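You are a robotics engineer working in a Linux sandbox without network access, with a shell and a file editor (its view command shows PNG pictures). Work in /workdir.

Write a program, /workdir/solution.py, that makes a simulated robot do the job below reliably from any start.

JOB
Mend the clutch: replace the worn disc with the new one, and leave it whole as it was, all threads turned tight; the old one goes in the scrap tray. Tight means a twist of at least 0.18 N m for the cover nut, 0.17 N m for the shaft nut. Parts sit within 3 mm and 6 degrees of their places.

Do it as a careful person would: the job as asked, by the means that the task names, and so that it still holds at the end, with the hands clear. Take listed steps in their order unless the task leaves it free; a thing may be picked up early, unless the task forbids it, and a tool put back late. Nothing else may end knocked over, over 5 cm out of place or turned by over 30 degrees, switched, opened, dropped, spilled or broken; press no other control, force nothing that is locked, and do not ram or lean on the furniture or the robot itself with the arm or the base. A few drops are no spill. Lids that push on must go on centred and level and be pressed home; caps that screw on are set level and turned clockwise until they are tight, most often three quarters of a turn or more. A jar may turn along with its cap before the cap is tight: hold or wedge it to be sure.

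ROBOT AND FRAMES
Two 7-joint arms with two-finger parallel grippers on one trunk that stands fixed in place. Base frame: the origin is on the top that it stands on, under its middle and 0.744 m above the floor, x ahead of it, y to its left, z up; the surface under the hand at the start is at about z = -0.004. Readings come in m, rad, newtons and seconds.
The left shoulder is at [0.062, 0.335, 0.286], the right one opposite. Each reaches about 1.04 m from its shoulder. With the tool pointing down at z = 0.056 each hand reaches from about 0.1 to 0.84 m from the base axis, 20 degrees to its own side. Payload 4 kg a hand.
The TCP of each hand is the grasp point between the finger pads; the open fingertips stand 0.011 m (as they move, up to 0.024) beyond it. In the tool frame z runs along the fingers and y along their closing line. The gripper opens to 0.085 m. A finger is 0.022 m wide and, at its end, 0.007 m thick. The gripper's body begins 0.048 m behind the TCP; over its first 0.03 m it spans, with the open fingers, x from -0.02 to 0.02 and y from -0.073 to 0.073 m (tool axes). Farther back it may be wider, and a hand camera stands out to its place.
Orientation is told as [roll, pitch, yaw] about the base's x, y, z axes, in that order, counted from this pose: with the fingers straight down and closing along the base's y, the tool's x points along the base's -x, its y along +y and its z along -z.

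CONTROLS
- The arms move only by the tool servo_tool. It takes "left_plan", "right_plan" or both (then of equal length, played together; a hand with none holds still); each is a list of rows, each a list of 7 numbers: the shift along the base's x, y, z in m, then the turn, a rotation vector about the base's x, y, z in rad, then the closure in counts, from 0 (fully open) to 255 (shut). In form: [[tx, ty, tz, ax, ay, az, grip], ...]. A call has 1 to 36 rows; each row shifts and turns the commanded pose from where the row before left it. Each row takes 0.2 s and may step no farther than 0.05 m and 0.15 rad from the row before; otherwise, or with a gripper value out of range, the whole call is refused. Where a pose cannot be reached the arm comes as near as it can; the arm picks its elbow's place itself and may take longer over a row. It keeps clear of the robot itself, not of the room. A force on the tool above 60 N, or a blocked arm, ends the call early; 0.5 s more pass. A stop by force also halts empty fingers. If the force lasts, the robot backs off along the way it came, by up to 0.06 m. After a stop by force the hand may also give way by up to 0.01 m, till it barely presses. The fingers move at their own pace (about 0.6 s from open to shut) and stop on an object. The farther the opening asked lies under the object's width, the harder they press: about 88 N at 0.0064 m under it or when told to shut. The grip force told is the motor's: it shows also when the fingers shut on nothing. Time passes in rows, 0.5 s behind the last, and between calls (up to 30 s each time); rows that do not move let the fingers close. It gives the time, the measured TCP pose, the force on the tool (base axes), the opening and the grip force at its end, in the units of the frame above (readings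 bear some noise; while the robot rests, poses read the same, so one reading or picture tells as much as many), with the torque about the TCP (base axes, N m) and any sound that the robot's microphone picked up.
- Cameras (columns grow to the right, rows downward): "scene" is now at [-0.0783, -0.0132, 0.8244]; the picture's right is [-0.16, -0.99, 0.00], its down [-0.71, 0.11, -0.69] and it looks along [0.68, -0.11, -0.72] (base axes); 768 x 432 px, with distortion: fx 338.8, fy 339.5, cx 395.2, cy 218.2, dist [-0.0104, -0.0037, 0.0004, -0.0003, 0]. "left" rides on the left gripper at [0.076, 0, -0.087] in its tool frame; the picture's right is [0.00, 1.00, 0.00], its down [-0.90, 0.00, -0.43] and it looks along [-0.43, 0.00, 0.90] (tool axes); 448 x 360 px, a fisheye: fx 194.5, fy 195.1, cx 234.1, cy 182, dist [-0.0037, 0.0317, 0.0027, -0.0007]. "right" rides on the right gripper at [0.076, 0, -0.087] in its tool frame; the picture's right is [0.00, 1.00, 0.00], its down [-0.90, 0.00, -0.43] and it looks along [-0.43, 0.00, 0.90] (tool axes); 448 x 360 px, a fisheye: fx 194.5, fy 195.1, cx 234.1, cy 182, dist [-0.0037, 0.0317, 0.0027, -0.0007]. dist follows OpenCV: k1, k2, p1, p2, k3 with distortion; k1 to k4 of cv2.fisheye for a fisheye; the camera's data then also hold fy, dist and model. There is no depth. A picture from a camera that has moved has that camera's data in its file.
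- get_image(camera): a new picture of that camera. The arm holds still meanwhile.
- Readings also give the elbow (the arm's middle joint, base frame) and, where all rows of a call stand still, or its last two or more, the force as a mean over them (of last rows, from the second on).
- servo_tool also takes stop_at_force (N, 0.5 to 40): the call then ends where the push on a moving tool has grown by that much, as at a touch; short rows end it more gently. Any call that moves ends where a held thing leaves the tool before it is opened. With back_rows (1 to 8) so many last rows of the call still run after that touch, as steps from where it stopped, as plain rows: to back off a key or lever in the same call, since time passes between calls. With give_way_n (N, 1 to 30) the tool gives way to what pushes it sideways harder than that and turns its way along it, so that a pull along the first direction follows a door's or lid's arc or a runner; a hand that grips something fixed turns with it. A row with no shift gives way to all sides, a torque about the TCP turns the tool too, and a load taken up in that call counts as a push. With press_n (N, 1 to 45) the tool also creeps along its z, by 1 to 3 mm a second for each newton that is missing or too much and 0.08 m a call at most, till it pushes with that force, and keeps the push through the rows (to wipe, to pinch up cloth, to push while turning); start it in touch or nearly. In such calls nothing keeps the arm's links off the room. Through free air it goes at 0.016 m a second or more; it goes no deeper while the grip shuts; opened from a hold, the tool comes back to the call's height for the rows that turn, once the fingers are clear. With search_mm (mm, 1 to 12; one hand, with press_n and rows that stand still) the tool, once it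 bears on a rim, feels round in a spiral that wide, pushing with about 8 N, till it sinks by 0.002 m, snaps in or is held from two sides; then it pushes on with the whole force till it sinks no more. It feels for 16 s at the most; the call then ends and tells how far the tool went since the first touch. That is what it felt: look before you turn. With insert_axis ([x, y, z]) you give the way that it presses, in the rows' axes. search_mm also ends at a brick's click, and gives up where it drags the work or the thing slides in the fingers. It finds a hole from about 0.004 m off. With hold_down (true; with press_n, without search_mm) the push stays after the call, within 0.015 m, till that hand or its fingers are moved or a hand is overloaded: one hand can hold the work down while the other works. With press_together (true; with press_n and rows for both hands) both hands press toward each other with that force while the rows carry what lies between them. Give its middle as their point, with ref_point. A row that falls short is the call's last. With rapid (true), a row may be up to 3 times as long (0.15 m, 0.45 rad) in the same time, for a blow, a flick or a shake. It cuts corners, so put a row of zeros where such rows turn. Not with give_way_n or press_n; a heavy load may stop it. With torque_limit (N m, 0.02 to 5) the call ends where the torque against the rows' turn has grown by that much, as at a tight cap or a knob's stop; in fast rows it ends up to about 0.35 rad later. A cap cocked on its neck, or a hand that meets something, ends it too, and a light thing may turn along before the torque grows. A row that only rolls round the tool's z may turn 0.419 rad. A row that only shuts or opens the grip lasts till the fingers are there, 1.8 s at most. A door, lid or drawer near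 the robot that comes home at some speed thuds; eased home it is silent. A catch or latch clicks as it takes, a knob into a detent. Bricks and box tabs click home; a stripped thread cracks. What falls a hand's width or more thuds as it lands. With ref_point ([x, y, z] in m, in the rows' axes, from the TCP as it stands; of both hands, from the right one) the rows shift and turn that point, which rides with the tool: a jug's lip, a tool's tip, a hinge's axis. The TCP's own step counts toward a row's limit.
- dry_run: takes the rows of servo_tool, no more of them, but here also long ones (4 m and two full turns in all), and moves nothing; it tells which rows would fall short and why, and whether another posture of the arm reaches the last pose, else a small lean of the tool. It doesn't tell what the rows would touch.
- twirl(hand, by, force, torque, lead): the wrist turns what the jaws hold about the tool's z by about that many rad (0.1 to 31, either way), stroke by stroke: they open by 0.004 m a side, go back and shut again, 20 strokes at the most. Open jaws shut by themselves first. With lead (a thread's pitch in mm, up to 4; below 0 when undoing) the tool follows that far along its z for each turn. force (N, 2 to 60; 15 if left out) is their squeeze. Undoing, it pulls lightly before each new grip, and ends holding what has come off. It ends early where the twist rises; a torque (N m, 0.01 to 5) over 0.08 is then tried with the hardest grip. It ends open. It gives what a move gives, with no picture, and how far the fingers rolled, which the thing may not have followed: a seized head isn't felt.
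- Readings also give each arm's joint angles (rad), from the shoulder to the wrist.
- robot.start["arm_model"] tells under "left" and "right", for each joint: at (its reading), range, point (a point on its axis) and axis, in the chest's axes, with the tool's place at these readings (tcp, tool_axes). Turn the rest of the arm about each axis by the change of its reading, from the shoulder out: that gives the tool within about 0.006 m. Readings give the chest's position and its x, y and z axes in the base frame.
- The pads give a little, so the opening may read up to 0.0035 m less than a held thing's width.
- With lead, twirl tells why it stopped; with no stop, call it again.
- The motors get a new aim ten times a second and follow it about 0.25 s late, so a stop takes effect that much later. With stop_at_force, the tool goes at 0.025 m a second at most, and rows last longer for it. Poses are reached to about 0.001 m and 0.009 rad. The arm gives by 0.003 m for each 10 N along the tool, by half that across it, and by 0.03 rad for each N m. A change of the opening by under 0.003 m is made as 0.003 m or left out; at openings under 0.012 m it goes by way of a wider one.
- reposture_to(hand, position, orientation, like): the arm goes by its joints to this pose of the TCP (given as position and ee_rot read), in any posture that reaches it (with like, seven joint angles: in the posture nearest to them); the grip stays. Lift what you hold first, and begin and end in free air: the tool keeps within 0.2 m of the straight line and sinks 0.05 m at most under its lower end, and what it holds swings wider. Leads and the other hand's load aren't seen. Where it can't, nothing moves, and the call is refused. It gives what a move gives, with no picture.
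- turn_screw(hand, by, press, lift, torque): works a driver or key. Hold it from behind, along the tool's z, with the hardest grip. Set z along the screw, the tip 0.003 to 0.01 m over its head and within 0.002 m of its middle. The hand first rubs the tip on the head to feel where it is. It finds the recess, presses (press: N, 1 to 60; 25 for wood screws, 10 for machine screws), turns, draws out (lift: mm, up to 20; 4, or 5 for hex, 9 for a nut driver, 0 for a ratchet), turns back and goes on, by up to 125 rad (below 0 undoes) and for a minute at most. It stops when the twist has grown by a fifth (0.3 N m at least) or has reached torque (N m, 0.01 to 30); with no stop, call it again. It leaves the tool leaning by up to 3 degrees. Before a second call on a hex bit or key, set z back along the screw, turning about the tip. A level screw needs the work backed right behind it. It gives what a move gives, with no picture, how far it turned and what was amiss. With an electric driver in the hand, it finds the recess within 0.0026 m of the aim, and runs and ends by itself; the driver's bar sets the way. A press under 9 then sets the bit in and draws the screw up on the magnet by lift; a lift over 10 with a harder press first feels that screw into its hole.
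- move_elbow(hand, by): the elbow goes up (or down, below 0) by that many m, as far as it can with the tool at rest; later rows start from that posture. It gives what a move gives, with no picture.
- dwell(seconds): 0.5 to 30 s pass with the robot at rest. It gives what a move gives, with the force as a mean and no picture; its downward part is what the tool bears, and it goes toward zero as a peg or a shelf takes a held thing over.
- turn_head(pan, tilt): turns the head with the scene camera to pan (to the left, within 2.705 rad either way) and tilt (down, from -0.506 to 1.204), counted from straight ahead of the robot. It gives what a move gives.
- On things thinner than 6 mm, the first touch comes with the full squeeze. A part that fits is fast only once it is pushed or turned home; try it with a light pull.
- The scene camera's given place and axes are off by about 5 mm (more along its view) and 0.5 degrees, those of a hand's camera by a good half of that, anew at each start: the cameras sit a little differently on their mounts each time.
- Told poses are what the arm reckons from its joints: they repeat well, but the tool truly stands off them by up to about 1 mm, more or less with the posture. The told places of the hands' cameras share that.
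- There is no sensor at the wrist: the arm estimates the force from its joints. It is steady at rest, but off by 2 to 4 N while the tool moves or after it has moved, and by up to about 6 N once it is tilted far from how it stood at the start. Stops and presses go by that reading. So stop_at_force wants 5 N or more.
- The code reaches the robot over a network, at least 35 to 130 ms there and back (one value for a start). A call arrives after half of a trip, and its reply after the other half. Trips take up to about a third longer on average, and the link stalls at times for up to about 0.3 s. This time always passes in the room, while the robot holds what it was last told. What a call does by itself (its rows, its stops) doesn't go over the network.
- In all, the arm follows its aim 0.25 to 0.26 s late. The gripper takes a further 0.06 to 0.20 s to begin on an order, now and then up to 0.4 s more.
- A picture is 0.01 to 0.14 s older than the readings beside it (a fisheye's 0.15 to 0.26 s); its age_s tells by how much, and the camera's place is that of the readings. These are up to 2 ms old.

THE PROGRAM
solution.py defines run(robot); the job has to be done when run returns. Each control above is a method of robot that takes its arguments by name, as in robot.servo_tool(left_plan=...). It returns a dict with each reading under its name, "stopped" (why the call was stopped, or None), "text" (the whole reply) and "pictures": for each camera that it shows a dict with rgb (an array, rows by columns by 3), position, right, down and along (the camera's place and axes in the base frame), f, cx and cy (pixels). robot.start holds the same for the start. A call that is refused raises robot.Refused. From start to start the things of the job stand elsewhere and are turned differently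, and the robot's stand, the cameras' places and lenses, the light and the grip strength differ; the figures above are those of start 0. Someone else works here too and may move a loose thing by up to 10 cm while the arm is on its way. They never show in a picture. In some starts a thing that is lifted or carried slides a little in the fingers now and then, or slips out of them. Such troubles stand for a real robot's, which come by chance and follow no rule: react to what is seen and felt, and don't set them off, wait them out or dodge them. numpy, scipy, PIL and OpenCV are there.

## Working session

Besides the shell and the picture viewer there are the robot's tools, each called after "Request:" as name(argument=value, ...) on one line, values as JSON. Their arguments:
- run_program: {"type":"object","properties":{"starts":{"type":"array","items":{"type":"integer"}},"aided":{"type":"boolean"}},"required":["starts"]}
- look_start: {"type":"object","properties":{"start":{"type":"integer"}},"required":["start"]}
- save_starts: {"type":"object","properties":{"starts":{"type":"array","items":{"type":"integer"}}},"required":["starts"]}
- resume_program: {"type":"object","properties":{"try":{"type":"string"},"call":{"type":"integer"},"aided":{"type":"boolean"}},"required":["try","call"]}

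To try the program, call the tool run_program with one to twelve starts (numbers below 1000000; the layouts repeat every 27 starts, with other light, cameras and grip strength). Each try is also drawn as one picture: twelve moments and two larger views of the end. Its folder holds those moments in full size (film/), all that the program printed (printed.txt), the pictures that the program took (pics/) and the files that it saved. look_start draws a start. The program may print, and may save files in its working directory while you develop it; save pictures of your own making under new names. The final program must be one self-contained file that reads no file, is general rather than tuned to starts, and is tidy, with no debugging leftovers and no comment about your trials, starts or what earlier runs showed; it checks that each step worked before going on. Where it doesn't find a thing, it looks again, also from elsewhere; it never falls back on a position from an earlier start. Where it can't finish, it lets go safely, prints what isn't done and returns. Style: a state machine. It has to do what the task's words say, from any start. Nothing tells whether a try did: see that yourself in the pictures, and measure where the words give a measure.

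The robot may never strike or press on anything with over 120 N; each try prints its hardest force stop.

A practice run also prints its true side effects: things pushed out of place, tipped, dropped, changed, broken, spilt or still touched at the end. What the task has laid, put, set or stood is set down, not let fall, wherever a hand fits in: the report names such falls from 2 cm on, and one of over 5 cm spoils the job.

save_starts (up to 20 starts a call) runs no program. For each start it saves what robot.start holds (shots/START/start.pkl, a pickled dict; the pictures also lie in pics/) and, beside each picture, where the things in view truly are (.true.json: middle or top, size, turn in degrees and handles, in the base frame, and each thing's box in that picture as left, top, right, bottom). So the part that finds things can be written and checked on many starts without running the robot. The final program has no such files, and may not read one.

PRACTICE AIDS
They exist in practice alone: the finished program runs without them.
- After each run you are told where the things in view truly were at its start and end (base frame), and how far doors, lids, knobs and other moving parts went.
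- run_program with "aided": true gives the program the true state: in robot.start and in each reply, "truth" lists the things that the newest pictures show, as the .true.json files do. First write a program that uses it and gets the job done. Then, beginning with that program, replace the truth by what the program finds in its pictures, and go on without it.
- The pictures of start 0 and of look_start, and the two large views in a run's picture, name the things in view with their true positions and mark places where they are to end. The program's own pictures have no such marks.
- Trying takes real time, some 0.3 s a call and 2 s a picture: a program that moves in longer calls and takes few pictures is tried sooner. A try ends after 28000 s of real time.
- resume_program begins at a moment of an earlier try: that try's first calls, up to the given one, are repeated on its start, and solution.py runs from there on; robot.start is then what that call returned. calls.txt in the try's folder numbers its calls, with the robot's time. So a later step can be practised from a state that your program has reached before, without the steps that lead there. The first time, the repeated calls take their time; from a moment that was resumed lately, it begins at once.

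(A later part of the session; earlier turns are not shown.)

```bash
        touched = arm.creep(nut.home[2] + finger_tip(arm.opening) - 0.008)
        bench = arm.tcp[2] - finger_tip(arm.reading("opening")) - PULLEY_TOP * self.size
        if not touched or abs(bench - self.axis[2]) > 0.007:
            raise Trouble("the pulley is not felt where it is seen")
        arm.line(changed(arm.pose, 0.004))
        self.axis[2] = self.tray[2] = self.new_disc.place[2] = bench
        self.lay_out(tops[1:])
        for part in sorted(self.parts[:-2], key=lambda part: -part.extent):
            part.spot = self.plan(part, {(arm, part.tilt): 0.0}, "loose")[1]
        worn, *rest = self.parts[-2::-1]
        self.agenda = [(part, "loose") for part in rest[::-1]] + [(worn, "scrapped")]
        self.agenda += [(part, "fitted") for part in [self.new_disc] + rest]
        return self.choose

    def lay_out(self, studs):
        """Makes the list of parts, at the measured size and places."""
        self.new_disc = replace(NEW_DISC.scaled(self.size), place=self.new_disc.place)
        self.parts = [part.scaled(self.size) for part in STACK] + [self.new_disc]
        for part in self.parts:
            part.home = self.axis + part.seat * UP
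        for nut, stud in zip(self.cover_nuts, studs):
            nut.home[:2] = stud[:2]
        for part in self.parts[:-1]:
            part.place = part.home.copy()

    def work_cost(self, arm):
        return sum(self.best_pose(part, (arm, part.tilt), part.home)[1] for part in self.parts)

    # ---- States: the work itself.

    def choose(self):
        """Takes the next thing on the agenda."""
        while self.agenda and self.agenda[0][0].state == self.agenda[0][1]:
            self.agenda.pop(0)
            self.failures = 0
        if not self.agenda:
            return self.finish
        self.part = self.agenda[0][0]
        return {"fitted": self.take_off, "loose": self.pick_up, "held": self.deliver, "lost": self.search,
                "started": self.tighten}[self.part.state]

    def take_off(self):
        """Takes a part off the clutch and lifts it clear."""
        part, arm = self.part, self.use(self.worker)
        pose = self.pose_at_clutch(part, part.place)
        self.reach_in(part, pose)
        if part.pitch:
            pose = self.centre_on(part, pose)
            for other in [part] if part in self.cover_nuts else set(self.parts) - set(self.cover_nuts):
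                other.home[:2] = other.place[:2] if other is part else part.place[:2]
                if other.state == "fitted":
                    other.place[:2] = part.place[:2]
            self.unscrew(part, pose)
        else:
            arm.grip(part.width, HARD)
        self.take_hold(part, arm, part.tilt)
        if arm.creep(self.clear_height(part, arm.pose), force=25):
            raise Trouble("it sticks")
        return self.choose

    def pick_up(self):
        """Looks at a loose part, takes it and lifts it."""
        part = self.part
        grasps = [(arm, tilt) for arm in self.arms for tilt in TILTS]
        starts = {grasp: self.best_pose(part, grasp, part.place)[1] for grasp in grasps}
        arm, tilt = grasp = self.plan(part, starts, self.agenda[0][1])[0]
        self.use(arm).open(FULL_OPEN)
        self.travel(arm, arm.drawn_in(changed(self.best_pose(part, grasp, part.place)[0], HOVER)))
        view, expected = self.look(arm), part.place
        part.place = self.find(part, [view], (0.015, 0.13))
        if apart(part.place, expected) > 0.015:
            return self.choose
        pose = self.best_pose(part, grasp, part.place, reach_only=True)[0]
        if part.ears:
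            pose[5] = self.roll_along(find_ears(view, part.place, part), pose)
        arm.open(part.width + 0.02)
        self.travel(arm, changed(pose, part.height - part.floor + 0.012), direct=True)
        arm.settle(changed(pose, part.height - part.floor + 0.004))
        if arm.creep(pose[2]):
            raise Trouble("the fingers met something on the way down")
        if tilt == 0:
            self.centre_on(part, pose)
        else:
            arm.grip(part.width, HARD)
        self.take_hold(part, arm, tilt)
        arm.line(changed(arm.pose, 0.02), step=0.015)
        return self.deliver

    def deliver(self):
        """Decides where the held part goes: to its goal, or first onto the bench."""
        wanted = self.agenda[0][1]
        spot = self.plan(self.part, {self.grasp: 0.0}, wanted)[1]
        if spot is not None:
            self.part.spot = spot
            return self.park
        return self.scrap if wanted == "scrapped" else self.fit

    def park(self):
        """Stands the held part on its spot on the bench."""
        part = self.part
        pose = self.best_pose(part, self.grasp, part.spot)[0]
        self.travel(self.arm, self.arm.drawn_in(changed(pose, HOVER)))
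        self.set_down(pose)
        part.state = "loose"
        return self.choose

    def scrap(self):
        """Lays the worn disc in the middle of the tray, and sees that it is there."""
        part, arm = self.part, self.arm
        pose = self.best_pose(part, self.grasp, self.tray)[0]
        self.travel(arm, arm.drawn_in(changed(pose, HOVER)))
        expected, middle = self.tray, fit_tray(self.look(arm), self.tray, [self.tray_side])[0]
        self.tray = self.look_for(TRAY_RINGS, expected) if middle is None else middle
        if apart(self.tray, expected) > 0.015:
            return self.deliver
        self.set_down(self.best_pose(part, self.grasp, self.tray, reach_only=True)[0])
        part.state = "scrapped"
        return self.choose

    def fit(self):
        """Lowers the held part onto its shaft or stud."""
        part, arm = self.part, self.arm
        pose = self.pose_at_clutch(part, part.home)
        self.travel(arm, self.over_clutch(pose, part))
        view = self.look(arm)
        if np.linalg.norm(self.seen_in_hand(view) - self.marked) > 0.001:
            print(f"the {part.name} has slid in the fingers: taking it anew")
            return self.retake
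        if part.ears:
            turn = self.stud_angle - find_ear_holes(view, arm.tcp + arm.axes @ self.offset, self.stud_angle, self.size)
            pose[5] += turn
        pose[:3] = part.home - tool_axes(pose) @ self.offset
        entry = changed(pose, self.clear_height(part, pose) - pose[2] - 0.006)
        arm.settle(entry)
        self.sink_into_place(part, pose)
        if part.pitch:
            self.find_thread(part, pose)
            part.state = "started"
            return self.tighten
        arm.open(part.width + 0.012)
        part.state, part.place = "fitted", part.home.copy()
        self.withdraw()
        return self.choose

    def retake(self):
        """Puts the held part down again, to get a new hold on it."""
        self.part.spot = self.plan(self.part, {self.grasp: 0.0}, "loose")[1]
        return self.park

    def tighten(self):
        """Runs a nut down stroke by stroke, until its twist is felt in three short strokes in a row."""
        nut, arm = self.part, self.use(self.worker)
        pose = self.pose_at_clutch(nut, nut.home + 0.0015 * UP)
        if apart(arm.pose, pose) > 0.005 or arm.pose[2] > pose[2] + 0.015:
            self.reach_in(nut, pose)
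        low, high = self.roll_range(pose)
        twists = []
        for stroke in range(int(75 / (high - low)) + 12):
            arm.open(nut.width + 0.009)
            seated = len(twists) > 0 and max(twists[-2:]) > 0.16
            start = min(max(arm.pose[5], low + 0.35), high) if seated else high
            turn = 0.35 if seated else high - low
            arm.roll(start - arm.pose[5])
            arm.line(changed(pose, roll=start))
            arm.grip(nut.width, HARD if len(twists) > 1 and twists[-1] < TIGHT + 0.06 else FIRM)
            arm.roll(-turn, -nut.pitch * turn / (2 * np.pi), step=0.09 if seated else 0.41, torque_limit=0.5)
            loaded = arm.reading("torque")[2]
            arm.open(nut.width + 0.009)
            twist = loaded - arm.reading("torque")[2]
            twists = twists + [twist] if seated or stroke * (high - low) > 35 else [twist]
            if len(twists) > 3 and np.mean(twists[-3:]) > TIGHT and min(twists[-3:]) > 0.2:
                break
        else:
            raise Trouble("it does not get tight")
        arm.roll(-arm.pose[5])
        nut.state, nut.place = "fitted", nut.home.copy()
        self.withdraw()
        return self.choose

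    def search(self):
        """Looks for a part that has slipped away or is not where it was."""
        self.part.place = self.look_for(self.part.rings, self.part.place)
        self.part.state = "loose"
        return self.choose

    def recover(self):
        """Gets the hand out of the way after a step that did not work."""
        if not self.agenda:
            return self.measure if self.worker else self.survey
        if not self.arm.load and self.part.state != "held":
            self.arm.open(self.part.width + 0.012)
        self.withdraw()
        return self.retake if self.arm.load else self.choose

    def finish(self):
        for arm in self.arms:
            self.rest(arm)
        print("The new disc is in, the nuts are tight and the worn disc lies in the scrap tray.")

    def give_up(self):
        """Lets go safely, and tells what is left undone."""
        left = [f"{part.name} is not {state}" for part, state in self.agenda] or ["nothing was taken apart"]
        print("Not done:", "; ".join(left))
        if self.arm and self.arm.pose is not None:
            if self.arm.load:
                self.arm.creep(self.axis[2])
            self.arm.open(self.arm.reading("opening") + 0.012)
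            self.withdraw()
            self.rest(self.arm)

    # ---- Steps at the clutch.

    @property
    def cover_nuts(self):
        return [part for part in self.parts if part.name == COVER_NUT.name]

    @property
    def stud_angle(self):
        x, y, _ = self.cover_nuts[1].home - self.cover_nuts[0].home
        return np.arctan2(y, x)

    @staticmethod
    def roll_along(angle, pose):
        """The roll at which the fingers close along a level direction."""
        return (angle - pose[3] - 0.3) % np.pi - np.pi / 2 + 0.3

    def pose_at_clutch(self, part, place):
        pose = self.best_pose(part, (self.worker, part.tilt), place)[0]
        if part.tilt == 0:
            pose[3] = self.worker.azimuth(pose)
        if part.ears:
            pose[5] = self.roll_along(self.stud_angle, pose)
        return pose

    def clear_height(self, part, pose):
        """The TCP's height at which the held part is just clear of what it goes on."""
        top = part.seat + 0.012 if part in self.cover_nuts else SHAFT_TOP * self.size
        return self.axis[2] + top + 0.01 + part.grasp(np.zeros(3), pose[3], pose[4])[2]

    def over_clutch(self, pose, part):
        """The pose above pose in which hand and part can move across the clutch."""
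        height = self.axis[2] + NUT_TOP * self.size + 0.012 + part.grasp(np.zeros(3), pose[3], pose[4])[2]
        return self.worker.drawn_in(changed(pose, height - pose[2]))

    def reach_in(self, part, pose):
        """Brings the open fingers around a part on the clutch."""
        arm = self.worker
        arm.open(part.width + (0.01 if part.pitch else 0.014))
        if apart(arm.pose, pose) > 0.002 or abs(arm.pose[2] - pose[2]) > 0.01:
            self.travel(arm, self.over_clutch(pose, part))
            arm.settle(changed(pose, part.height - part.floor + 0.005))
        if arm.creep(pose[2]):
            raise Trouble("the fingers met something on the way down")

    def withdraw(self):
        """Raises the hand from a part: over the clutch, clear of it."""
        arm = self.arm
        height = arm.pose[2] + 0.03
        if apart(arm.pose, self.axis) < 0.12:
            height = max(self.over_clutch(arm.pose, self.part)[2], arm.pose[2])
        arm.line(changed(arm.pose, min(0.03, height - arm.pose[2])), step=0.02)
        arm.line(arm.drawn_in(changed(arm.pose, height - arm.pose[2])), step=0.02)

    def roll_range(self, pose):
        """How far the hand can roll both ways at a nut."""
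        rolls = np.linspace(0, ROLL, 15)
        limits = []
        for way in (-1, 1):
            poses = np.array([changed(pose, 0.01, way * roll) for roll in rolls])
            free = np.cumprod(self.room.clearance(self.worker, poses, POSTS) > 0).sum()
            limits.append(way * rolls[max(free - 1, 4)])
        return limits

    def comes_free(self):
        """Whether the gripped nut follows a light pull."""
        arm, start = self.worker, self.worker.tcp[2]
        arm.line(changed(arm.pose, start + 0.003 - arm.pose[2]))
        if arm.tcp[2] - start > 0.0018:
            return True
        arm.line(changed(arm.pose, -0.003))
        return False

    def unscrew(self, nut, pose):
        """Turns the gripped nut until it comes free, and ends holding it."""
        arm = self.worker
        low, high = self.roll_range(pose)
        for _ in range(int(70 / (high - low)) + 1):
            turn = high - arm.pose[5]
            rise = nut.pitch * turn / (2 * np.pi)
            arm.roll(turn, rise)
            pose[2] += rise
            nut.place[2] += rise
            if self.comes_free():
                nut.place[2] += 0.003
                return
            arm.open(nut.width + 0.009)
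            arm.roll(low - high)
            arm.line(changed(pose, roll=low - pose[5]))
            arm.grip(nut.width, HARD)
        raise Trouble("it does not come off")

    def sink_into_place(self, part, pose):
        """Lowers the held part to its seat, or a nut to its thread, feeling for the way where it catches."""
        arm = self.worker
        for attempt in range(6):
            arm.creep(pose[2] - 0.006)
            left = arm.pose[2] - pose[2]
            if left < part.slack:
                return
            if part.ears and left < 0.02 and attempt % 2 == 0:
                self.wiggle()
            else:
                arm.feel_for_hole()
        raise Trouble("it does not go into place")

    def wiggle(self):
        """Turns the cover to and fro under a light push, until its ears drop over the studs."""
        arm = self.worker
        start, middle = arm.tcp[2], arm.pose[5]
        arm.line(changed(arm.pose, -0.003))
        for turn in (0.012, -0.012, 0.025, -0.025, 0.04, -0.04, 0.055, -0.055, 0.0):
            arm.roll(middle + turn - arm.pose[5], step=0.008)
            if start - arm.tcp[2] > 0.0015:
                return

    def find_thread(self, nut, pose):
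        """Turns a nut that rests on its stud, without letting go, until the thread holds it."""
        arm = self.worker
        low, high = self.roll_range(pose)
        for attempt in range(5):
            arm.roll(high - arm.pose[5])
            arm.creep(pose[2])
            if attempt % 2:
                arm.feel_for_hole()
            arm.line(changed(arm.pose, -0.0015))
            arm.roll(low - arm.pose[5], -nut.pitch * (high - low) / (2 * np.pi))
            if not self.comes_free():
                return
        raise Trouble("the thread does not take")

    # ---- Steps with a part in the fingers.

    def centre_on(self, part, pose):
        """Grips across and then along: this centres a loose part, and tells where a fixed one is."""
        arm, pose = self.arm, pose.copy()
        opening = arm.opening
        for roll in (-np.pi / 2, 0.0):
            arm.open(opening)
            arm.roll(pose[5] + roll - arm.pose[5])
            arm.line(changed(pose, roll=roll))
            arm.grip(part.width, HARD)
            closing = arm.axes[:2, 1]
            pose[:2] += closing * ((arm.tcp - pose[:3])[:2] @ closing)
        part.place[:2] = pose[:2]
        return pose

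    def take_hold(self, part, arm, tilt):
        """Notes how the gripped part sits in the fingers."""
        self.grasp, arm.load, part.state = (arm, tilt), part.width, "held"
        self.offset = arm.axes.T @ (part.place - arm.tcp)
        self.marked = self.seen_in_hand(self.look(arm))
        if tilt:
            self.offset = self.marked * [1, 0, 1]

    def seen_in_hand(self, view):
        arm = self.arm
        return arm.axes.T @ (view.fit_circles(arm.tcp + arm.axes @ self.offset, self.part.circles, 0.008) - arm.tcp)

    def set_down(self, pose):
        """Lowers the held part until it stands, lets go and draws back."""
        part, arm = self.part, self.arm
        arm.line(changed(pose, 0.028))
        if not arm.creep(pose[2] - 0.012, force=6):
            raise Trouble("nothing is felt under it")
        part.place = self.on_bench(arm.tcp + arm.axes @ self.offset)
        arm.open(part.width + 0.014)
        self.withdraw()

    # ---- Looking.

    def look(self, arm):
        view = arm.look()
        view.name_colours(self.green[arm.side])
        return view

    def tour(self, arm, stops):
        """Pictures from above the clutter at stops, which are mirrored for the right arm."""
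        views = []
        for x, y in stops:
            self.fly(arm, arm.drawn_in(arm.facing([x, y * np.sign(arm.shoulder[1]), 0.38], 0.55)))
            views.append(arm.look())
        self.fly(arm, self.rest_pose(arm))
        return views

    def find(self, part, views, reaches):
        """The place of a loose part in views, near where it was."""
        for reach in reaches:
            half = reach + part.radius + 0.02
            place, score = match_rings(views, part.rings, part.place, half, half, 0.002, reach)
            if score > 0.68:
                return views[-1].fit_circles(place, part.circles, 0.005)
        part.state = "lost"
        raise Trouble("it is not where it was")

    def look_for(self, rings, around):
        """The place of a pattern near around, looked for from several sides."""
        views = []
        for offset in ((0, 0, 0), (0, 0.15, 0), (0, -0.15, 0), (-0.15, 0, 0), (0.12, 0, 0)):
            arm = self.arm if self.arm.load else self.use(min(self.arms, key=lambda a: apart(a.shoulder, around)))
            if not arm.load:
                arm.open(FULL_OPEN)
            self.travel(arm, arm.drawn_in(arm.facing(around * [1, 1, 0] + offset + 0.36 * UP, LEAN)))
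            views.append(self.look(arm))
            place, score = match_rings(views, rings, around, 0.45, 0.45, 0.003)
            if score > 0.75 and len(views) > 1:
                return place
        raise Trouble("it is nowhere to be seen")

    # ---- Planning.

    def on_bench(self, point):
        return np.array([point[0], point[1], self.axis[2]])

    def columns(self, but=None, clutch=True):
        """The tall things that are not in the map."""
        x, y, z = self.axis
        columns = POSTS + [(x, y, 0.03, z + 0.145 * self.size), (x, y, 0.095, z + 0.077 * self.size)] * clutch
        for part in self.parts:
            place = part.place if part.state == "loose" else part.spot
            if part is not but and part.height > 0.03 and place is not None:
                columns.append((*place[:2], part.width / 2, z + part.height))
        return columns

    def best_pose(self, part, grasp, places, reach_only=False):
        """For each place, the roomiest pose in which grasp holds the part there, and its cost."""
        arm, tilt = grasp
        places = np.asarray(places)
        poses = part.grasp(places[..., None, :], arm.azimuth(places)[..., None] + SWINGS, tilt)
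        trials = [poses, arm.drawn_in(changed(poses, HOVER))] + [changed(poses, roll=-np.pi / 2)] * (tilt == 0)
        columns = self.columns(but=part, clutch=bool(np.all(places[..., 2] < self.axis[2] + 0.02)))
        room = self.room.clearance(arm, np.stack(trials), columns).min(0)
        cost = np.maximum(GOOD_CLEARANCE - room, 0) + 0.002 * (abs(SWINGS) + abs(tilt - part.tilt))
        if tilt == 0:
            cost = cost + (abs(SWINGS) > 1)
        if reach_only and cost.min() < 0.5:
            cost = cost + abs(poses[..., 3] - arm.pose[3])
        best = cost.argmin(-1)[..., None]
        return np.take_along_axis(poses, best[..., None], -2)[..., 0, :], np.take_along_axis(cost, best, -1)[..., 0]

    def free_spots(self, part):
        """Places on the bare bench with room for the part and for fingers around it."""
        spots = level_grid(self.axis, 0.6, 0.7, 0.02).reshape(-1, 3)
        spots = spots[self.room.free_radius(spots) > max(part.radius + 0.012, 0.035)]
        others = [(self.axis, 0.098 * self.size), (self.tray, 0.71 * self.tray_side)]
        for other in self.parts:
            place = other.place if other.state == "loose" else other.spot
            if other is not part and place is not None:
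                others.append((place, other.extent))
        for place, extent in others:
            spots = spots[apart(spots, place) > extent + part.extent + (0.015 if part.ears else 0.028)]
        return spots

    def plan(self, part, starts, wanted):
        """How to bring a part to its goal: (grasp, spot on the bench to put it down first or None).

        starts gives the cost of taking it with each grasp.
        """
        if wanted == "scrapped":
            grasps = [(arm, tilt) for arm in self.arms for tilt in TILTS]
            ends = {grasp: self.best_pose(part, grasp, self.tray)[1] for grasp in grasps}
        else:
            ends = {(self.worker, part.tilt): 0.0}
        starts, ends = ({grasp: cost for grasp, cost in costs.items() if cost < min(costs.values()) + 0.03}
                        for costs in (starts, ends))
        ways = [(starts[grasp] + ends[grasp], grasp, None) for grasp in starts if grasp in ends and wanted != "loose"]
        if min([way[0] for way in ways], default=1.0) > 0.01:
            spots = self.free_spots(part)
            there = {grasp: self.best_pose(part, grasp, spots)[1] for grasp in {*starts, *ends}}
            onward = np.min([ends[grasp] + there[grasp] for grasp in ends], axis=0) + 0.02 * apart(spots, self.axis)
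            for grasp in starts if len(spots) else []:
                costs = starts[grasp] + there[grasp] + onward + 0.005
                ways.append((costs.min(), grasp, spots[costs.argmin()]))
        cost, grasp, spot = min(ways, key=lambda way: way[0], default=(1.0, None, None))
        if cost > 0.15:
            raise Trouble("there is no way to bring it there")
        return grasp, spot

    # ---- Travelling.

    def other(self, arm):
        return self.arms[1 - self.arms.index(arm)]

    def use(self, arm):
        """Makes way for an arm."""
        if self.arm is not arm:
            self.rest(self.other(arm))
        self.arm = arm
        return arm

    @staticmethod
    def rest_pose(arm):
        return arm.facing(arm.shoulder * [1, 1, 0] + 0.42 * unit(1.2 * np.sign(arm.shoulder[1])) + 0.42 * UP, 0.3)

    def rest(self, arm):
        if apart(arm.pose, self.rest_pose(arm)) > 0.02:
            self.travel(arm, self.rest_pose(arm))

    @staticmethod
    def fly(arm, goal):
        """Moves above all clutter."""
        for leg in arm.legs(goal, max(arm.pose[2], goal[2])):
            arm.follow(leg)

    def travel(self, arm, goal, direct=False):
        """Goes to a pose by the lowest way that keeps clear of things."""
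        if direct:
            return arm.line(goal)
        load = None
        if arm.load:
            load = (self.part.extent, self.part.grasp(np.zeros(3), 0.0, self.grasp[1])[2])
        lowest, columns, ways = max(arm.pose[2], goal[2]), self.columns(but=self.part), []
        for height in np.arange(lowest, max(lowest, 0.42) + 0.001, 0.025):
            legs = arm.legs(goal, height)
            room = self.room.clearance(arm, np.vstack(legs + [goal[None]]), columns, load)
            ways.append(((np.maximum(GOOD_CLEARANCE - room, 0) ** 2).sum() + 0.004 * height, room.min(), legs))
        _, room, legs = min(ways, key=lambda way: way[0])
        if room < -0.5:
            raise Trouble("there is no way for the arm")
        for leg in legs:
            arm.follow(leg)


def run(robot):
    Job(robot).run()
EOF
python3 - <<'EOF'
s=open('/workdir/src/b_vision.py').read()
s=s.replace("def match_rings(views, rings, centre, half_x, half_y, step):","def match_rings(views, rings, centre, half_x, half_y, step, reach=np.inf):")
s=s.replace("    total = np.sort(scores, axis=0)[-2:].mean(0)\n","    total = np.where(apart(grid, centre) < reach, np.sort(scores, axis=0)[-2:].mean(0), -1)\n")
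s+='''
def find_ears(view, place, cover):
    """The level direction in which the ears of the cover at place point."""
    angles = np.radians(np.arange(0, 180, 1.0))
    radii = np.linspace(cover.skirt + 0.005, cover.ears - 0.003, 6)
    points = place + SKIRT * UP + np.concatenate([radii, -radii])[:, None] * unit(angles)[:, None]
    return angles[ndimage.gaussian_filter1d(view.sample(view.masks["grey"], points).mean(1), 4, mode="wrap").argmax()]


def find_ear_holes(view, place, angle, size):
    """The direction of the line through the holes in the cover's ears, which is near angle."""
    a, b = (view.fit_circles(place + SKIRT * UP + way * STUD_RADIUS * size * unit(angle), [(0.0038 * size, 0.0)], 0.006)
            for way in (-1, 1))
    return angle + np.arcsin(np.cross(unit(angle), b - a)[2] / apart(a, b))

'''
open('/workdir/src/b_vision.py','w').write(s)
EOF
cat > dev/hook.py <<'EOF'


# ======== development hook ========
import builtins as _b, pickle as _pk, time as _time, traceback as _tb
_log = open('log.txt', 'w'); _rec = []; _J = [None]; _T = {}
np.set_printoptions(suppress=True, linewidth=200)
def _w(*a): _b.print(*a, file=_log, flush=True)
def print(*a): _w('!!', *a); _b.print(*a)
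def _mm(v): return '[' + ' '.join('%.1f' % (1000 * x) for x in np.ravel(v)) + ']'
def _truth(name, near=None):
    ts = [t for t in _T.get('now', []) if t['name'] == name and 'centre' in t]
    if not ts: return ''
    t = min(ts, key=lambda t: apart(t['centre'], near)) if near is not None else ts[0]
    return 'T%s y%s t%s' % (_mm([*t['centre'][:2], t['foot_top_z'][0]]), t['yaw'], t.get('tilt'))
_NAMES = {'pulley': 'belt pulley', 'spacer': 'spacer collar', 'cover': 'clutch cover', 'spring': 'clutch spring'}
class _Robot:
    def __init__(s, r): s.r = r; s.start = r.start; s.Refused = r.Refused; s.n = 0; s.t = 0; s.pics = 0
    def __getattr__(s, name):
        def call(**k):
            s.n += 1
            try: o = getattr(s.r, name)(**k)
            except s.r.Refused as e: _w('  #%d REFUSED' % s.n, name, e); raise
            if o.get('truth'): _T['now'] = o['truth']
            _rec.append((name, k, {a: ({c: {x: y for x, y in p.items() if x != 'rgb'} for c, p in b.items()} if a == 'pictures' else b) for a, b in o.items()}))
            J = _J[0]
            if name == 'get_image':
                s.pics += 1; _w('  #%d pic %d %s' % (s.n, s.pics, k['camera'])); return o
            s.t = o['time_s']
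            h = 'left' if 'left_plan' in k else 'right' if 'right_plan' in k else k.get('hand')
            if h:
                plan = np.array(k.get(h + '_plan', [[0] * 7])); opt = ' '.join('%s=%s' % (a[:6], b) for a, b in k.items() if 'plan' not in a and name == 'servo_tool')
                tr = _truth(_NAMES.get(J.part.name, J.part.name), o[h + '_position']) if J and J.part else ''
                ex = {a: b for a, b in o.items() if not a.startswith(('left_', 'right_', 'chest', 'head')) and a not in ('text', 'truth', 'pictures', 'time_s', 'stopped') and b}
                _w('  #%d %.0f %s n%d d%s r%.2f %s> p%s F%s Tz%.2f w%.1f g%.0f q7 %.1f e%s %s %s %s' % (s.n, s.t, h[0], len(plan), _mm(plan[:, :3].sum(0)), plan[:, 5].sum(), opt, _mm(o[h + '_position']), o[h + '_force'], o[h + '_torque'][2], o[h + '_opening'] * 1000, o[h + '_finger_force'], o[h + '_joint angles'][6], np.round(o[h + '_elbow'], 2), tr, (o['stopped'] or '')[:110], ex or ''))
            return o
        return call
def _state(f):
    def g(self):
        _w('== %s %s t=%.0f call %d' % (f.__name__, self.part.name if self.part else '', self.robot.t, self.robot.n))
        r = f(self)
        if f.__name__ == 'survey': _w('  found', _mm(self.axis), _mm(self.new_disc.place), _mm(self.tray), self.tray_side)
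        if f.__name__ == 'measure': _w('  size %.3f' % self.size, _mm(self.axis), _mm(self.worker.camera_error), [(p.name, _mm(p.home[:2]), None if p.spot is None else _mm(p.spot[:2])) for p in self.parts])
        return r
    g.__name__ = f.__name__
    return g
for _n in 'survey measure take_off pick_up deliver park scrap fit retake tighten search recover finish give_up'.split() + list(globals().get('_MORE', [])):
    if hasattr(Job, _n): setattr(Job, _n, _state(getattr(Job, _n)))
def _show(owner, name, fmt):
    f = getattr(owner, name) if owner else globals()[name]
    def g(*a, **k):
        r = f(*a, **k); _w('  ..', name, fmt(r, a)); return r
    setattr(owner, name, g) if owner else globals().__setitem__(name, g)
_show(Job, 'seen_in_hand', lambda r, a: _mm(r) + ' offset ' + _mm(a[0].offset))
_show(Job, 'centre_on', lambda r, a: _mm(r[:3]) + ' from ' + _mm(a[2][:3]))
_show(Job, 'find', lambda r, a: _mm(r))
_show(Job, 'roll_range', lambda r, a: np.round(r, 1))
_show(Job, 'plan', lambda r, a: (a[1].name, r[0][0].side, r[0][1], None if r[1] is None else _mm(r[1])))
_show(None, 'match_rings', lambda r, a: _mm(r[0]) + ' %.2f' % r[1])
_show(None, 'adjust', lambda r, a: _mm(r[0]) + ' %.2f' % r[2])
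_show(None, 'fit_tray', lambda r, a: r)
_show(None, 'find_ear_holes', lambda r, a: '%.2f deg off' % np.degrees(r - a[2]))
_run = run
def run(robot):
    r = _Robot(robot); _J[0] = J = Job(r)
    try: J.run()
    except Exception: _w(_tb.format_exc()); raise
    finally: _pk.dump((dict(robot.start, pictures=None), _rec), open('rec.pkl', 'wb'))
EOF
cat > build.sh <<'EOF'
#!/bin/bash
cd /workdir; cat src/[a-f]_*.py > core.py
if [ "$1" = final ]; then cp core.py solution.py; else cat core.py dev/hook.py > solution.py; fi
python3 -m py_compile solution.py && wc -l solution.py
EOF
chmod +x build.sh; ./build.sh; grep -ho "T [a-z ]*\[" runs/008_start7/log.txt | sort | uniq -c
```

```text
1326 solution.py
     39 T [
      2 T belt pulley [
      2 T clutch cover [
      1 T clutch spring [
      4 T cover nut [
      2 T new disc [
      4 T scrap tray [
      2 T shaft nut [
      2 T spacer collar [
      1 T worn disc [
```

```bash
cd /workdir && cat build.sh && wc -l src/*.py dev/hook.py && cat src/a_head.py && cat src/b_vision.py
```

```text
#!/bin/bash
cd /workdir; cat src/[a-f]_*.py > core.py
if [ "$1" = final ]; then cp core.py solution.py; else cat core.py dev/hook.py > solution.py; fi
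python3 -m py_compile solution.py && wc -l solution.py
   60 src/a_head.py
  182 src/b_vision.py
   72 src/c_room.py
  230 src/d_arm.py
   68 src/e_parts.py
  647 src/f_job.py
   67 dev/hook.py
 1326 total
"""Mend the clutch: swap its worn disc for the new one and put it together again.

A state machine (class Job) surveys the bench, measures the clutch by sight and touch, takes it
apart, lays the worn disc in the scrap tray, fits the new one, builds the clutch up again and
turns its three nuts tight. Units are m, rad and N; places are in the robot's base frame.
"""
from dataclasses import dataclass, replace

import cv2
import numpy as np
from scipy import ndimage
from scipy.optimize import least_squares
from scipy.spatial.transform import Rotation

UP = np.array([0.0, 0.0, 1.0])

# The robot.
SHOULDERS = {"left": np.array([0.062, 0.335, 0.286]), "right": np.array([0.062, -0.335, 0.286])}
UPPER_ARM, FOREARM, WRIST_TO_TCP = 0.4208, 0.3143, 0.3095
REACH = (0.255, 0.726)          # from the shoulder to the wrist
WRIST_BEND = 1.98               # greatest angle between forearm and tool
ROLL = 2.9                      # greatest roll of the tool, either way
FULL_OPEN, FINGER_WIDTH = 0.085, 0.022
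POSTS = [(0.0, 0.0, 0.055, 1.0), (0.06, 0.33, 0.06, 0.35), (0.06, -0.33, 0.06, 0.35)]

# The clutch at its nominal size, heights above the bench; its true size is measured.
STUD_RADIUS, SHAFT_TOP, PULLEY_TOP, NUT_TOP, COVER_NUT_TOP = 0.080, 0.141, 0.128, 0.144, 0.0755
LEAN = 0.47                     # tilt of the tool that lets the shaft pass beside the palm
TIGHT = 0.34                    # N m; about twice what the job asks, as the reading is coarse

# The bench.
CLUTTER_TOP = 0.30              # the bench is mapped up to this height
GOOD_CLEARANCE = 0.03


class Trouble(Exception):
    """A step did not work."""


def unit(angle):
    """Level unit vectors at the given angles."""
    angle = np.asarray(angle, float)
    return np.stack([np.cos(angle), np.sin(angle), np.zeros_like(angle)], -1)


def apart(a, b):
    """Level distance between points."""
    return np.linalg.norm(np.asarray(a)[..., :2] - np.asarray(b)[..., :2], axis=-1)


def level_grid(centre, half_x, half_y, step):
    """Points on a level rectangle around centre."""
    x, y = (np.arange(-round(h / step), round(h / step) + 1) * step for h in (half_x, half_y))
    return np.stack(np.meshgrid(x, y, [0.0], indexing="ij"), -1)[:, :, 0] + centre


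def finger_tip(opening):
    """How far the finger tips stand beyond the TCP."""
    return np.sqrt(0.0575 ** 2 - (0.037 - (FULL_OPEN - opening) / 2) ** 2) - 0.033


# ---------------------------------------------------------------------------------- pictures

BENCH_GRID = level_grid([0.5, 0.0, 0.0], 0.5, 0.8, 0.01)


class View:
    """One picture with its camera, and its colours told relative to the bench's green."""

    def __init__(self, picture):
        self.lens = picture
        self.mount(np.eye(3), np.zeros(6))
        rgb = picture["rgb"].astype(np.float32)
        self.sharp = np.log(cv2.GaussianBlur(rgb, (0, 0), 0.6) + 12)
        red, green, blue = np.moveaxis(np.log(cv2.GaussianBlur(rgb, (0, 0), 1.2) + 2), -1, 0)
        self.tone = np.dstack([red - green, blue - green, (red + green + blue) / 3])
        self.seen = np.ones(rgb.shape[:2], np.uint8)
        self.masks = {}

    def mount(self, tool, error):
        """Places the camera where it is told to be, but for a shift and a turn in the tool's axes."""
        told = np.array([self.lens["right"], self.lens["down"], self.lens["along"]], float)
        self.tool = tool
        self.origin = self.lens["position"] + tool @ error[:3]
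        self.axes = told @ Rotation.from_rotvec(tool @ error[3:]).as_matrix().T

    def project(self, points):
        x, y, z = np.moveaxis((points - self.origin) @ self.axes.T, -1, 0)
        lens, k = self.lens, self.lens["dist"]
        if lens["model"] == "fisheye":
            r = np.maximum(np.hypot(x, y), 1e-9)
            angle = np.minimum(np.arctan2(r, z), 1.6)
            gain = angle * np.polyval([*k[::-1], 1], angle ** 2) / r
        else:
            z = np.maximum(z, 0.5 * np.hypot(x, y) + 1e-9)
            gain = np.polyval([k[4], k[1], k[0], 1], (x * x + y * y) / (z * z)) / z
        return np.stack([lens["cx"] + lens["f"] * x * gain, lens["cy"] + lens["fy"] * y * gain], -1)

    def sample(self, image, points):
        """The image's values where the points appear; zero outside of it."""
        pixels = self.project(points).astype(np.float32).reshape(-1, points.shape[-2], 2)
        values = cv2.remap(image, pixels, None, cv2.INTER_LINEAR)
        return values.reshape(points.shape[:-1] + image.shape[2:])

    def hide_fingers(self, tcp, opening):
        """Leaves out what the camera's own gripper covers."""
        for side in (-1, 1):
            outline = [(opening / 2, finger_tip(opening)), (opening / 2 + 0.011, finger_tip(opening)),
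                       (opening / 2 + 0.022, -0.015), (0.07, -0.055), (0.0, -0.055)]
            corners = [(x, side * y, z) for x in (-0.014, 0.016) for y, z in outline]
            pixels = self.project(tcp + np.array(corners) @ self.tool.T).astype(np.int32)
            cv2.fillConvexPoly(self.seen, cv2.convexHull(pixels), 0)

    def name_colours(self, green):
        """Sorts the pixels by colour, given the tone that the bench has in this camera."""
        a, b, light = np.moveaxis(self.tone - green, -1, 0)
        lit = (self.tone[..., 2] > 2.6) & (self.seen > 0)
        bench = (a + b < 0.08) & (a + b > -0.3) & (abs(a - b) < 0.14) & (light > -1.5) & (light < 1.0)
        strength, hue = np.hypot(a - 0.09, b - 0.1), np.degrees(np.arctan2(b - 0.1, a - 0.09))
        masks = {"bench": bench,
                 "red": (strength > 0.3) & (hue > -32) & (hue < 35),
                 "amber": (strength > 0.2) & (hue > -85) & (hue < -32),
                 "blue": (strength > 0.22) & (hue > 70) & (hue < 170),
                 "grey": (strength < 0.35) & ~bench}
        self.masks = {name: (mask & lit).astype(np.float32) for name, mask in masks.items()}

    def edge_strength(self, centres, circles):
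        """How well circles (radius, height) around each centre lie on edges of the picture."""
        outward = unit(np.linspace(0, 2 * np.pi, 36, endpoint=False))
        pixel = np.linalg.norm(centres.reshape(-1, 3)[0] - self.origin) / self.lens["f"]
        total = 0.0
        for radius, height in circles:
            inner, outer = (self.sample(self.sharp, centres[..., None, :] + height * UP + r * outward)
                            for r in (radius - 0.8 * pixel, radius + 0.8 * pixel))
            step = np.linalg.norm(outer - inner, axis=-1)
            total = total + (step / (step + 0.5)).mean(-1)
        return total / len(circles)

    def fit_circles(self, guess, circles, reach):
        """The centre within reach of guess, and as high, where the circles fit best."""
        for half, step in ((reach, 0.0008), (0.001, 0.0001)):
            centres = level_grid(guess, half, half, step).reshape(-1, 3)
            guess = centres[self.edge_strength(centres, circles).argmax()]
        return guess


def bench_tone(views):
    """The tone of the bench in one camera: the greenest of the colours that cover much of it."""
    tones = np.concatenate([view.sample(view.tone, BENCH_GRID).reshape(-1, 3) for view in views])
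    tones = tones[tones[:, 2] > 3.4]
    counts, edges, _ = np.histogram2d(*tones[:, :2].T, bins=60, range=[(-0.6, 0.3)] * 2)
    counts = ndimage.gaussian_filter(counts, 1)
    peaks = np.argwhere((counts == ndimage.maximum_filter(counts, 5)) & (counts > 0.2 * counts.max()))
    tone = edges[peaks[peaks.sum(1).argmin()]] + (edges[1] - edges[0]) / 2
    for _ in range(3):
        green = np.median(tones[apart(tones, tone) < 0.04], axis=0)
        tone = green[:2]
    return green


def match_rings(views, rings, centre, half_x, half_y, step, reach=np.inf):
    """Where on a level rectangle a pattern shows best in the two best views: (place, score).

    The pattern is a list of rings (colour, weight, inner radius, outer radius, height).
    """
    grid = level_grid(centre, half_x, half_y, step)
    scores = np.zeros((len(views),) + grid.shape[:2], np.float32)
    for colour, weight, inner, outer, height in rings:
        radii = apart(level_grid(np.zeros(3), outer, outer, step), np.zeros(3))
        kernel = ((radii >= inner) & (radii <= outer)).astype(np.float32)
        for score, view in zip(scores, views):
            shown = view.sample(view.masks[colour], grid + height * UP)
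            score += weight * cv2.filter2D(shown, -1, kernel / kernel.sum(), borderType=cv2.BORDER_CONSTANT)
    total = np.where(apart(grid, centre) < reach, np.sort(scores, axis=0)[-2:].mean(0), -1)
    return grid.reshape(-1, 3)[total.argmax()], float(total.max())


CLUTCH_RINGS = [("red", 0.7, 0.003, 0.012, 0.136), ("red", -1.0, 0.022, 0.04, 0.136),
                ("grey", 0.3, 0.03, 0.055, 0.06), ("amber", -0.5, 0.0, 0.045, 0.1),
                ("bench", -0.5, 0.0, 0.05, 0.06), ("bench", 0.3, 0.11, 0.14, 0.0)]
SHAFT_NUT_FACE, COVER_NUT_FACE = [(0.0153, 0.0), (0.0042, 0.0)], [(0.0124, 0.0), (0.003, 0.0)]
TRAY_RINGS = [("red", 1.0, 0.0, 0.066, 0.01), ("red", -1.0, 0.105, 0.125, 0.01)]


def fit_tray(view, guess, sides):
    """The middle and side of the red square near guess. What is hidden counts neither way."""
    evidence, step = view.masks["red"] - view.masks["bench"], 0.002
    square = level_grid(np.zeros(3), 0.21, 0.21, step)
    best = (0.0, guess, sides[0])
    for yaw in np.radians(np.arange(0, 90, 5)):
        grid = square @ Rotation.from_rotvec(yaw * UP).as_matrix() + guess
        shown = view.sample(evidence, grid + 0.014 * UP)
        for side in sides:
            cells = int(side / step) | 1
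            sums = cv2.boxFilter(shown, -1, (cells, cells), normalize=False, borderType=cv2.BORDER_CONSTANT)
            if sums.max() > best[0]:
                best = (sums.max(), grid.reshape(-1, 3)[sums.argmax()], side)
    area, middle, side = best
    return (middle, side) if area * step ** 2 > 0.12 * side ** 2 else (None, None)


def find_studs(views, axis):
    """The two cover nuts' tops, as first guesses, from views of the clutch around the shaft nut's top."""
    spokes = np.arange(0.88, 1.08, 0.01)[:, None, None] * unit(np.radians(np.arange(0, 180, 1.0)))
    sizes = np.linalg.norm(spokes, axis=-1, keepdims=True)
    pairs = axis + sizes * (COVER_NUT_TOP - NUT_TOP) * UP + STUD_RADIUS * np.stack([spokes, -spokes])
    score = sum(view.edge_strength(pairs, COVER_NUT_FACE) for view in views).sum(0)
    return pairs.reshape(2, -1, 3)[:, score.argmax()]


def adjust(views, points, faces, reach):
    """Fits points (tops of round faces) and the camera's error to views from one hand's camera.

    Returns the points, the error, and by how many pixels the middling sighting is still off.
    """
    pixels = np.array([[view.project(view.fit_circles(point, face, reach)) for point, face in zip(points, faces)]
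                       for view in views])

    def misfit(unknowns):
        for view in views:
            view.mount(view.tool, unknowns[:6])
        off = np.array([view.project(unknowns[6:].reshape(-1, 3)) for view in views]) - pixels
        return np.concatenate([off.ravel() / 0.4, unknowns[:3] / 0.004, unknowns[3:6] / 0.007])

    fit = least_squares(misfit, np.concatenate([np.zeros(6), np.ravel(points)]), loss="soft_l1", x_scale=0.001)
    return fit.x[6:].reshape(-1, 3), fit.x[:6], 0.4 * np.median(abs(misfit(fit.x)[:-6]))


def find_ears(view, place, cover):
    """The level direction in which the ears of the cover at place point."""
    angles = np.radians(np.arange(0, 180, 1.0))
    radii = np.linspace(cover.skirt + 0.005, cover.ears - 0.003, 6)
    points = place + SKIRT * UP + np.concatenate([radii, -radii])[:, None] * unit(angles)[:, None]
    return angles[ndimage.gaussian_filter1d(view.sample(view.masks["grey"], points).mean(1), 4, mode="wrap").argmax()]


def find_ear_holes(view, place, angle, size):
    """The direction of the line through the holes in the cover's ears, which is near angle."""
    a, b = (view.fit_circles(place + SKIRT * UP + way * STUD_RADIUS * size * unit(angle), [(0.0038 * size, 0.0)], 0.006)
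            for way in (-1, 1))
    return angle + np.arcsin(np.cross(unit(angle), b - a)[2] / apart(a, b))
```

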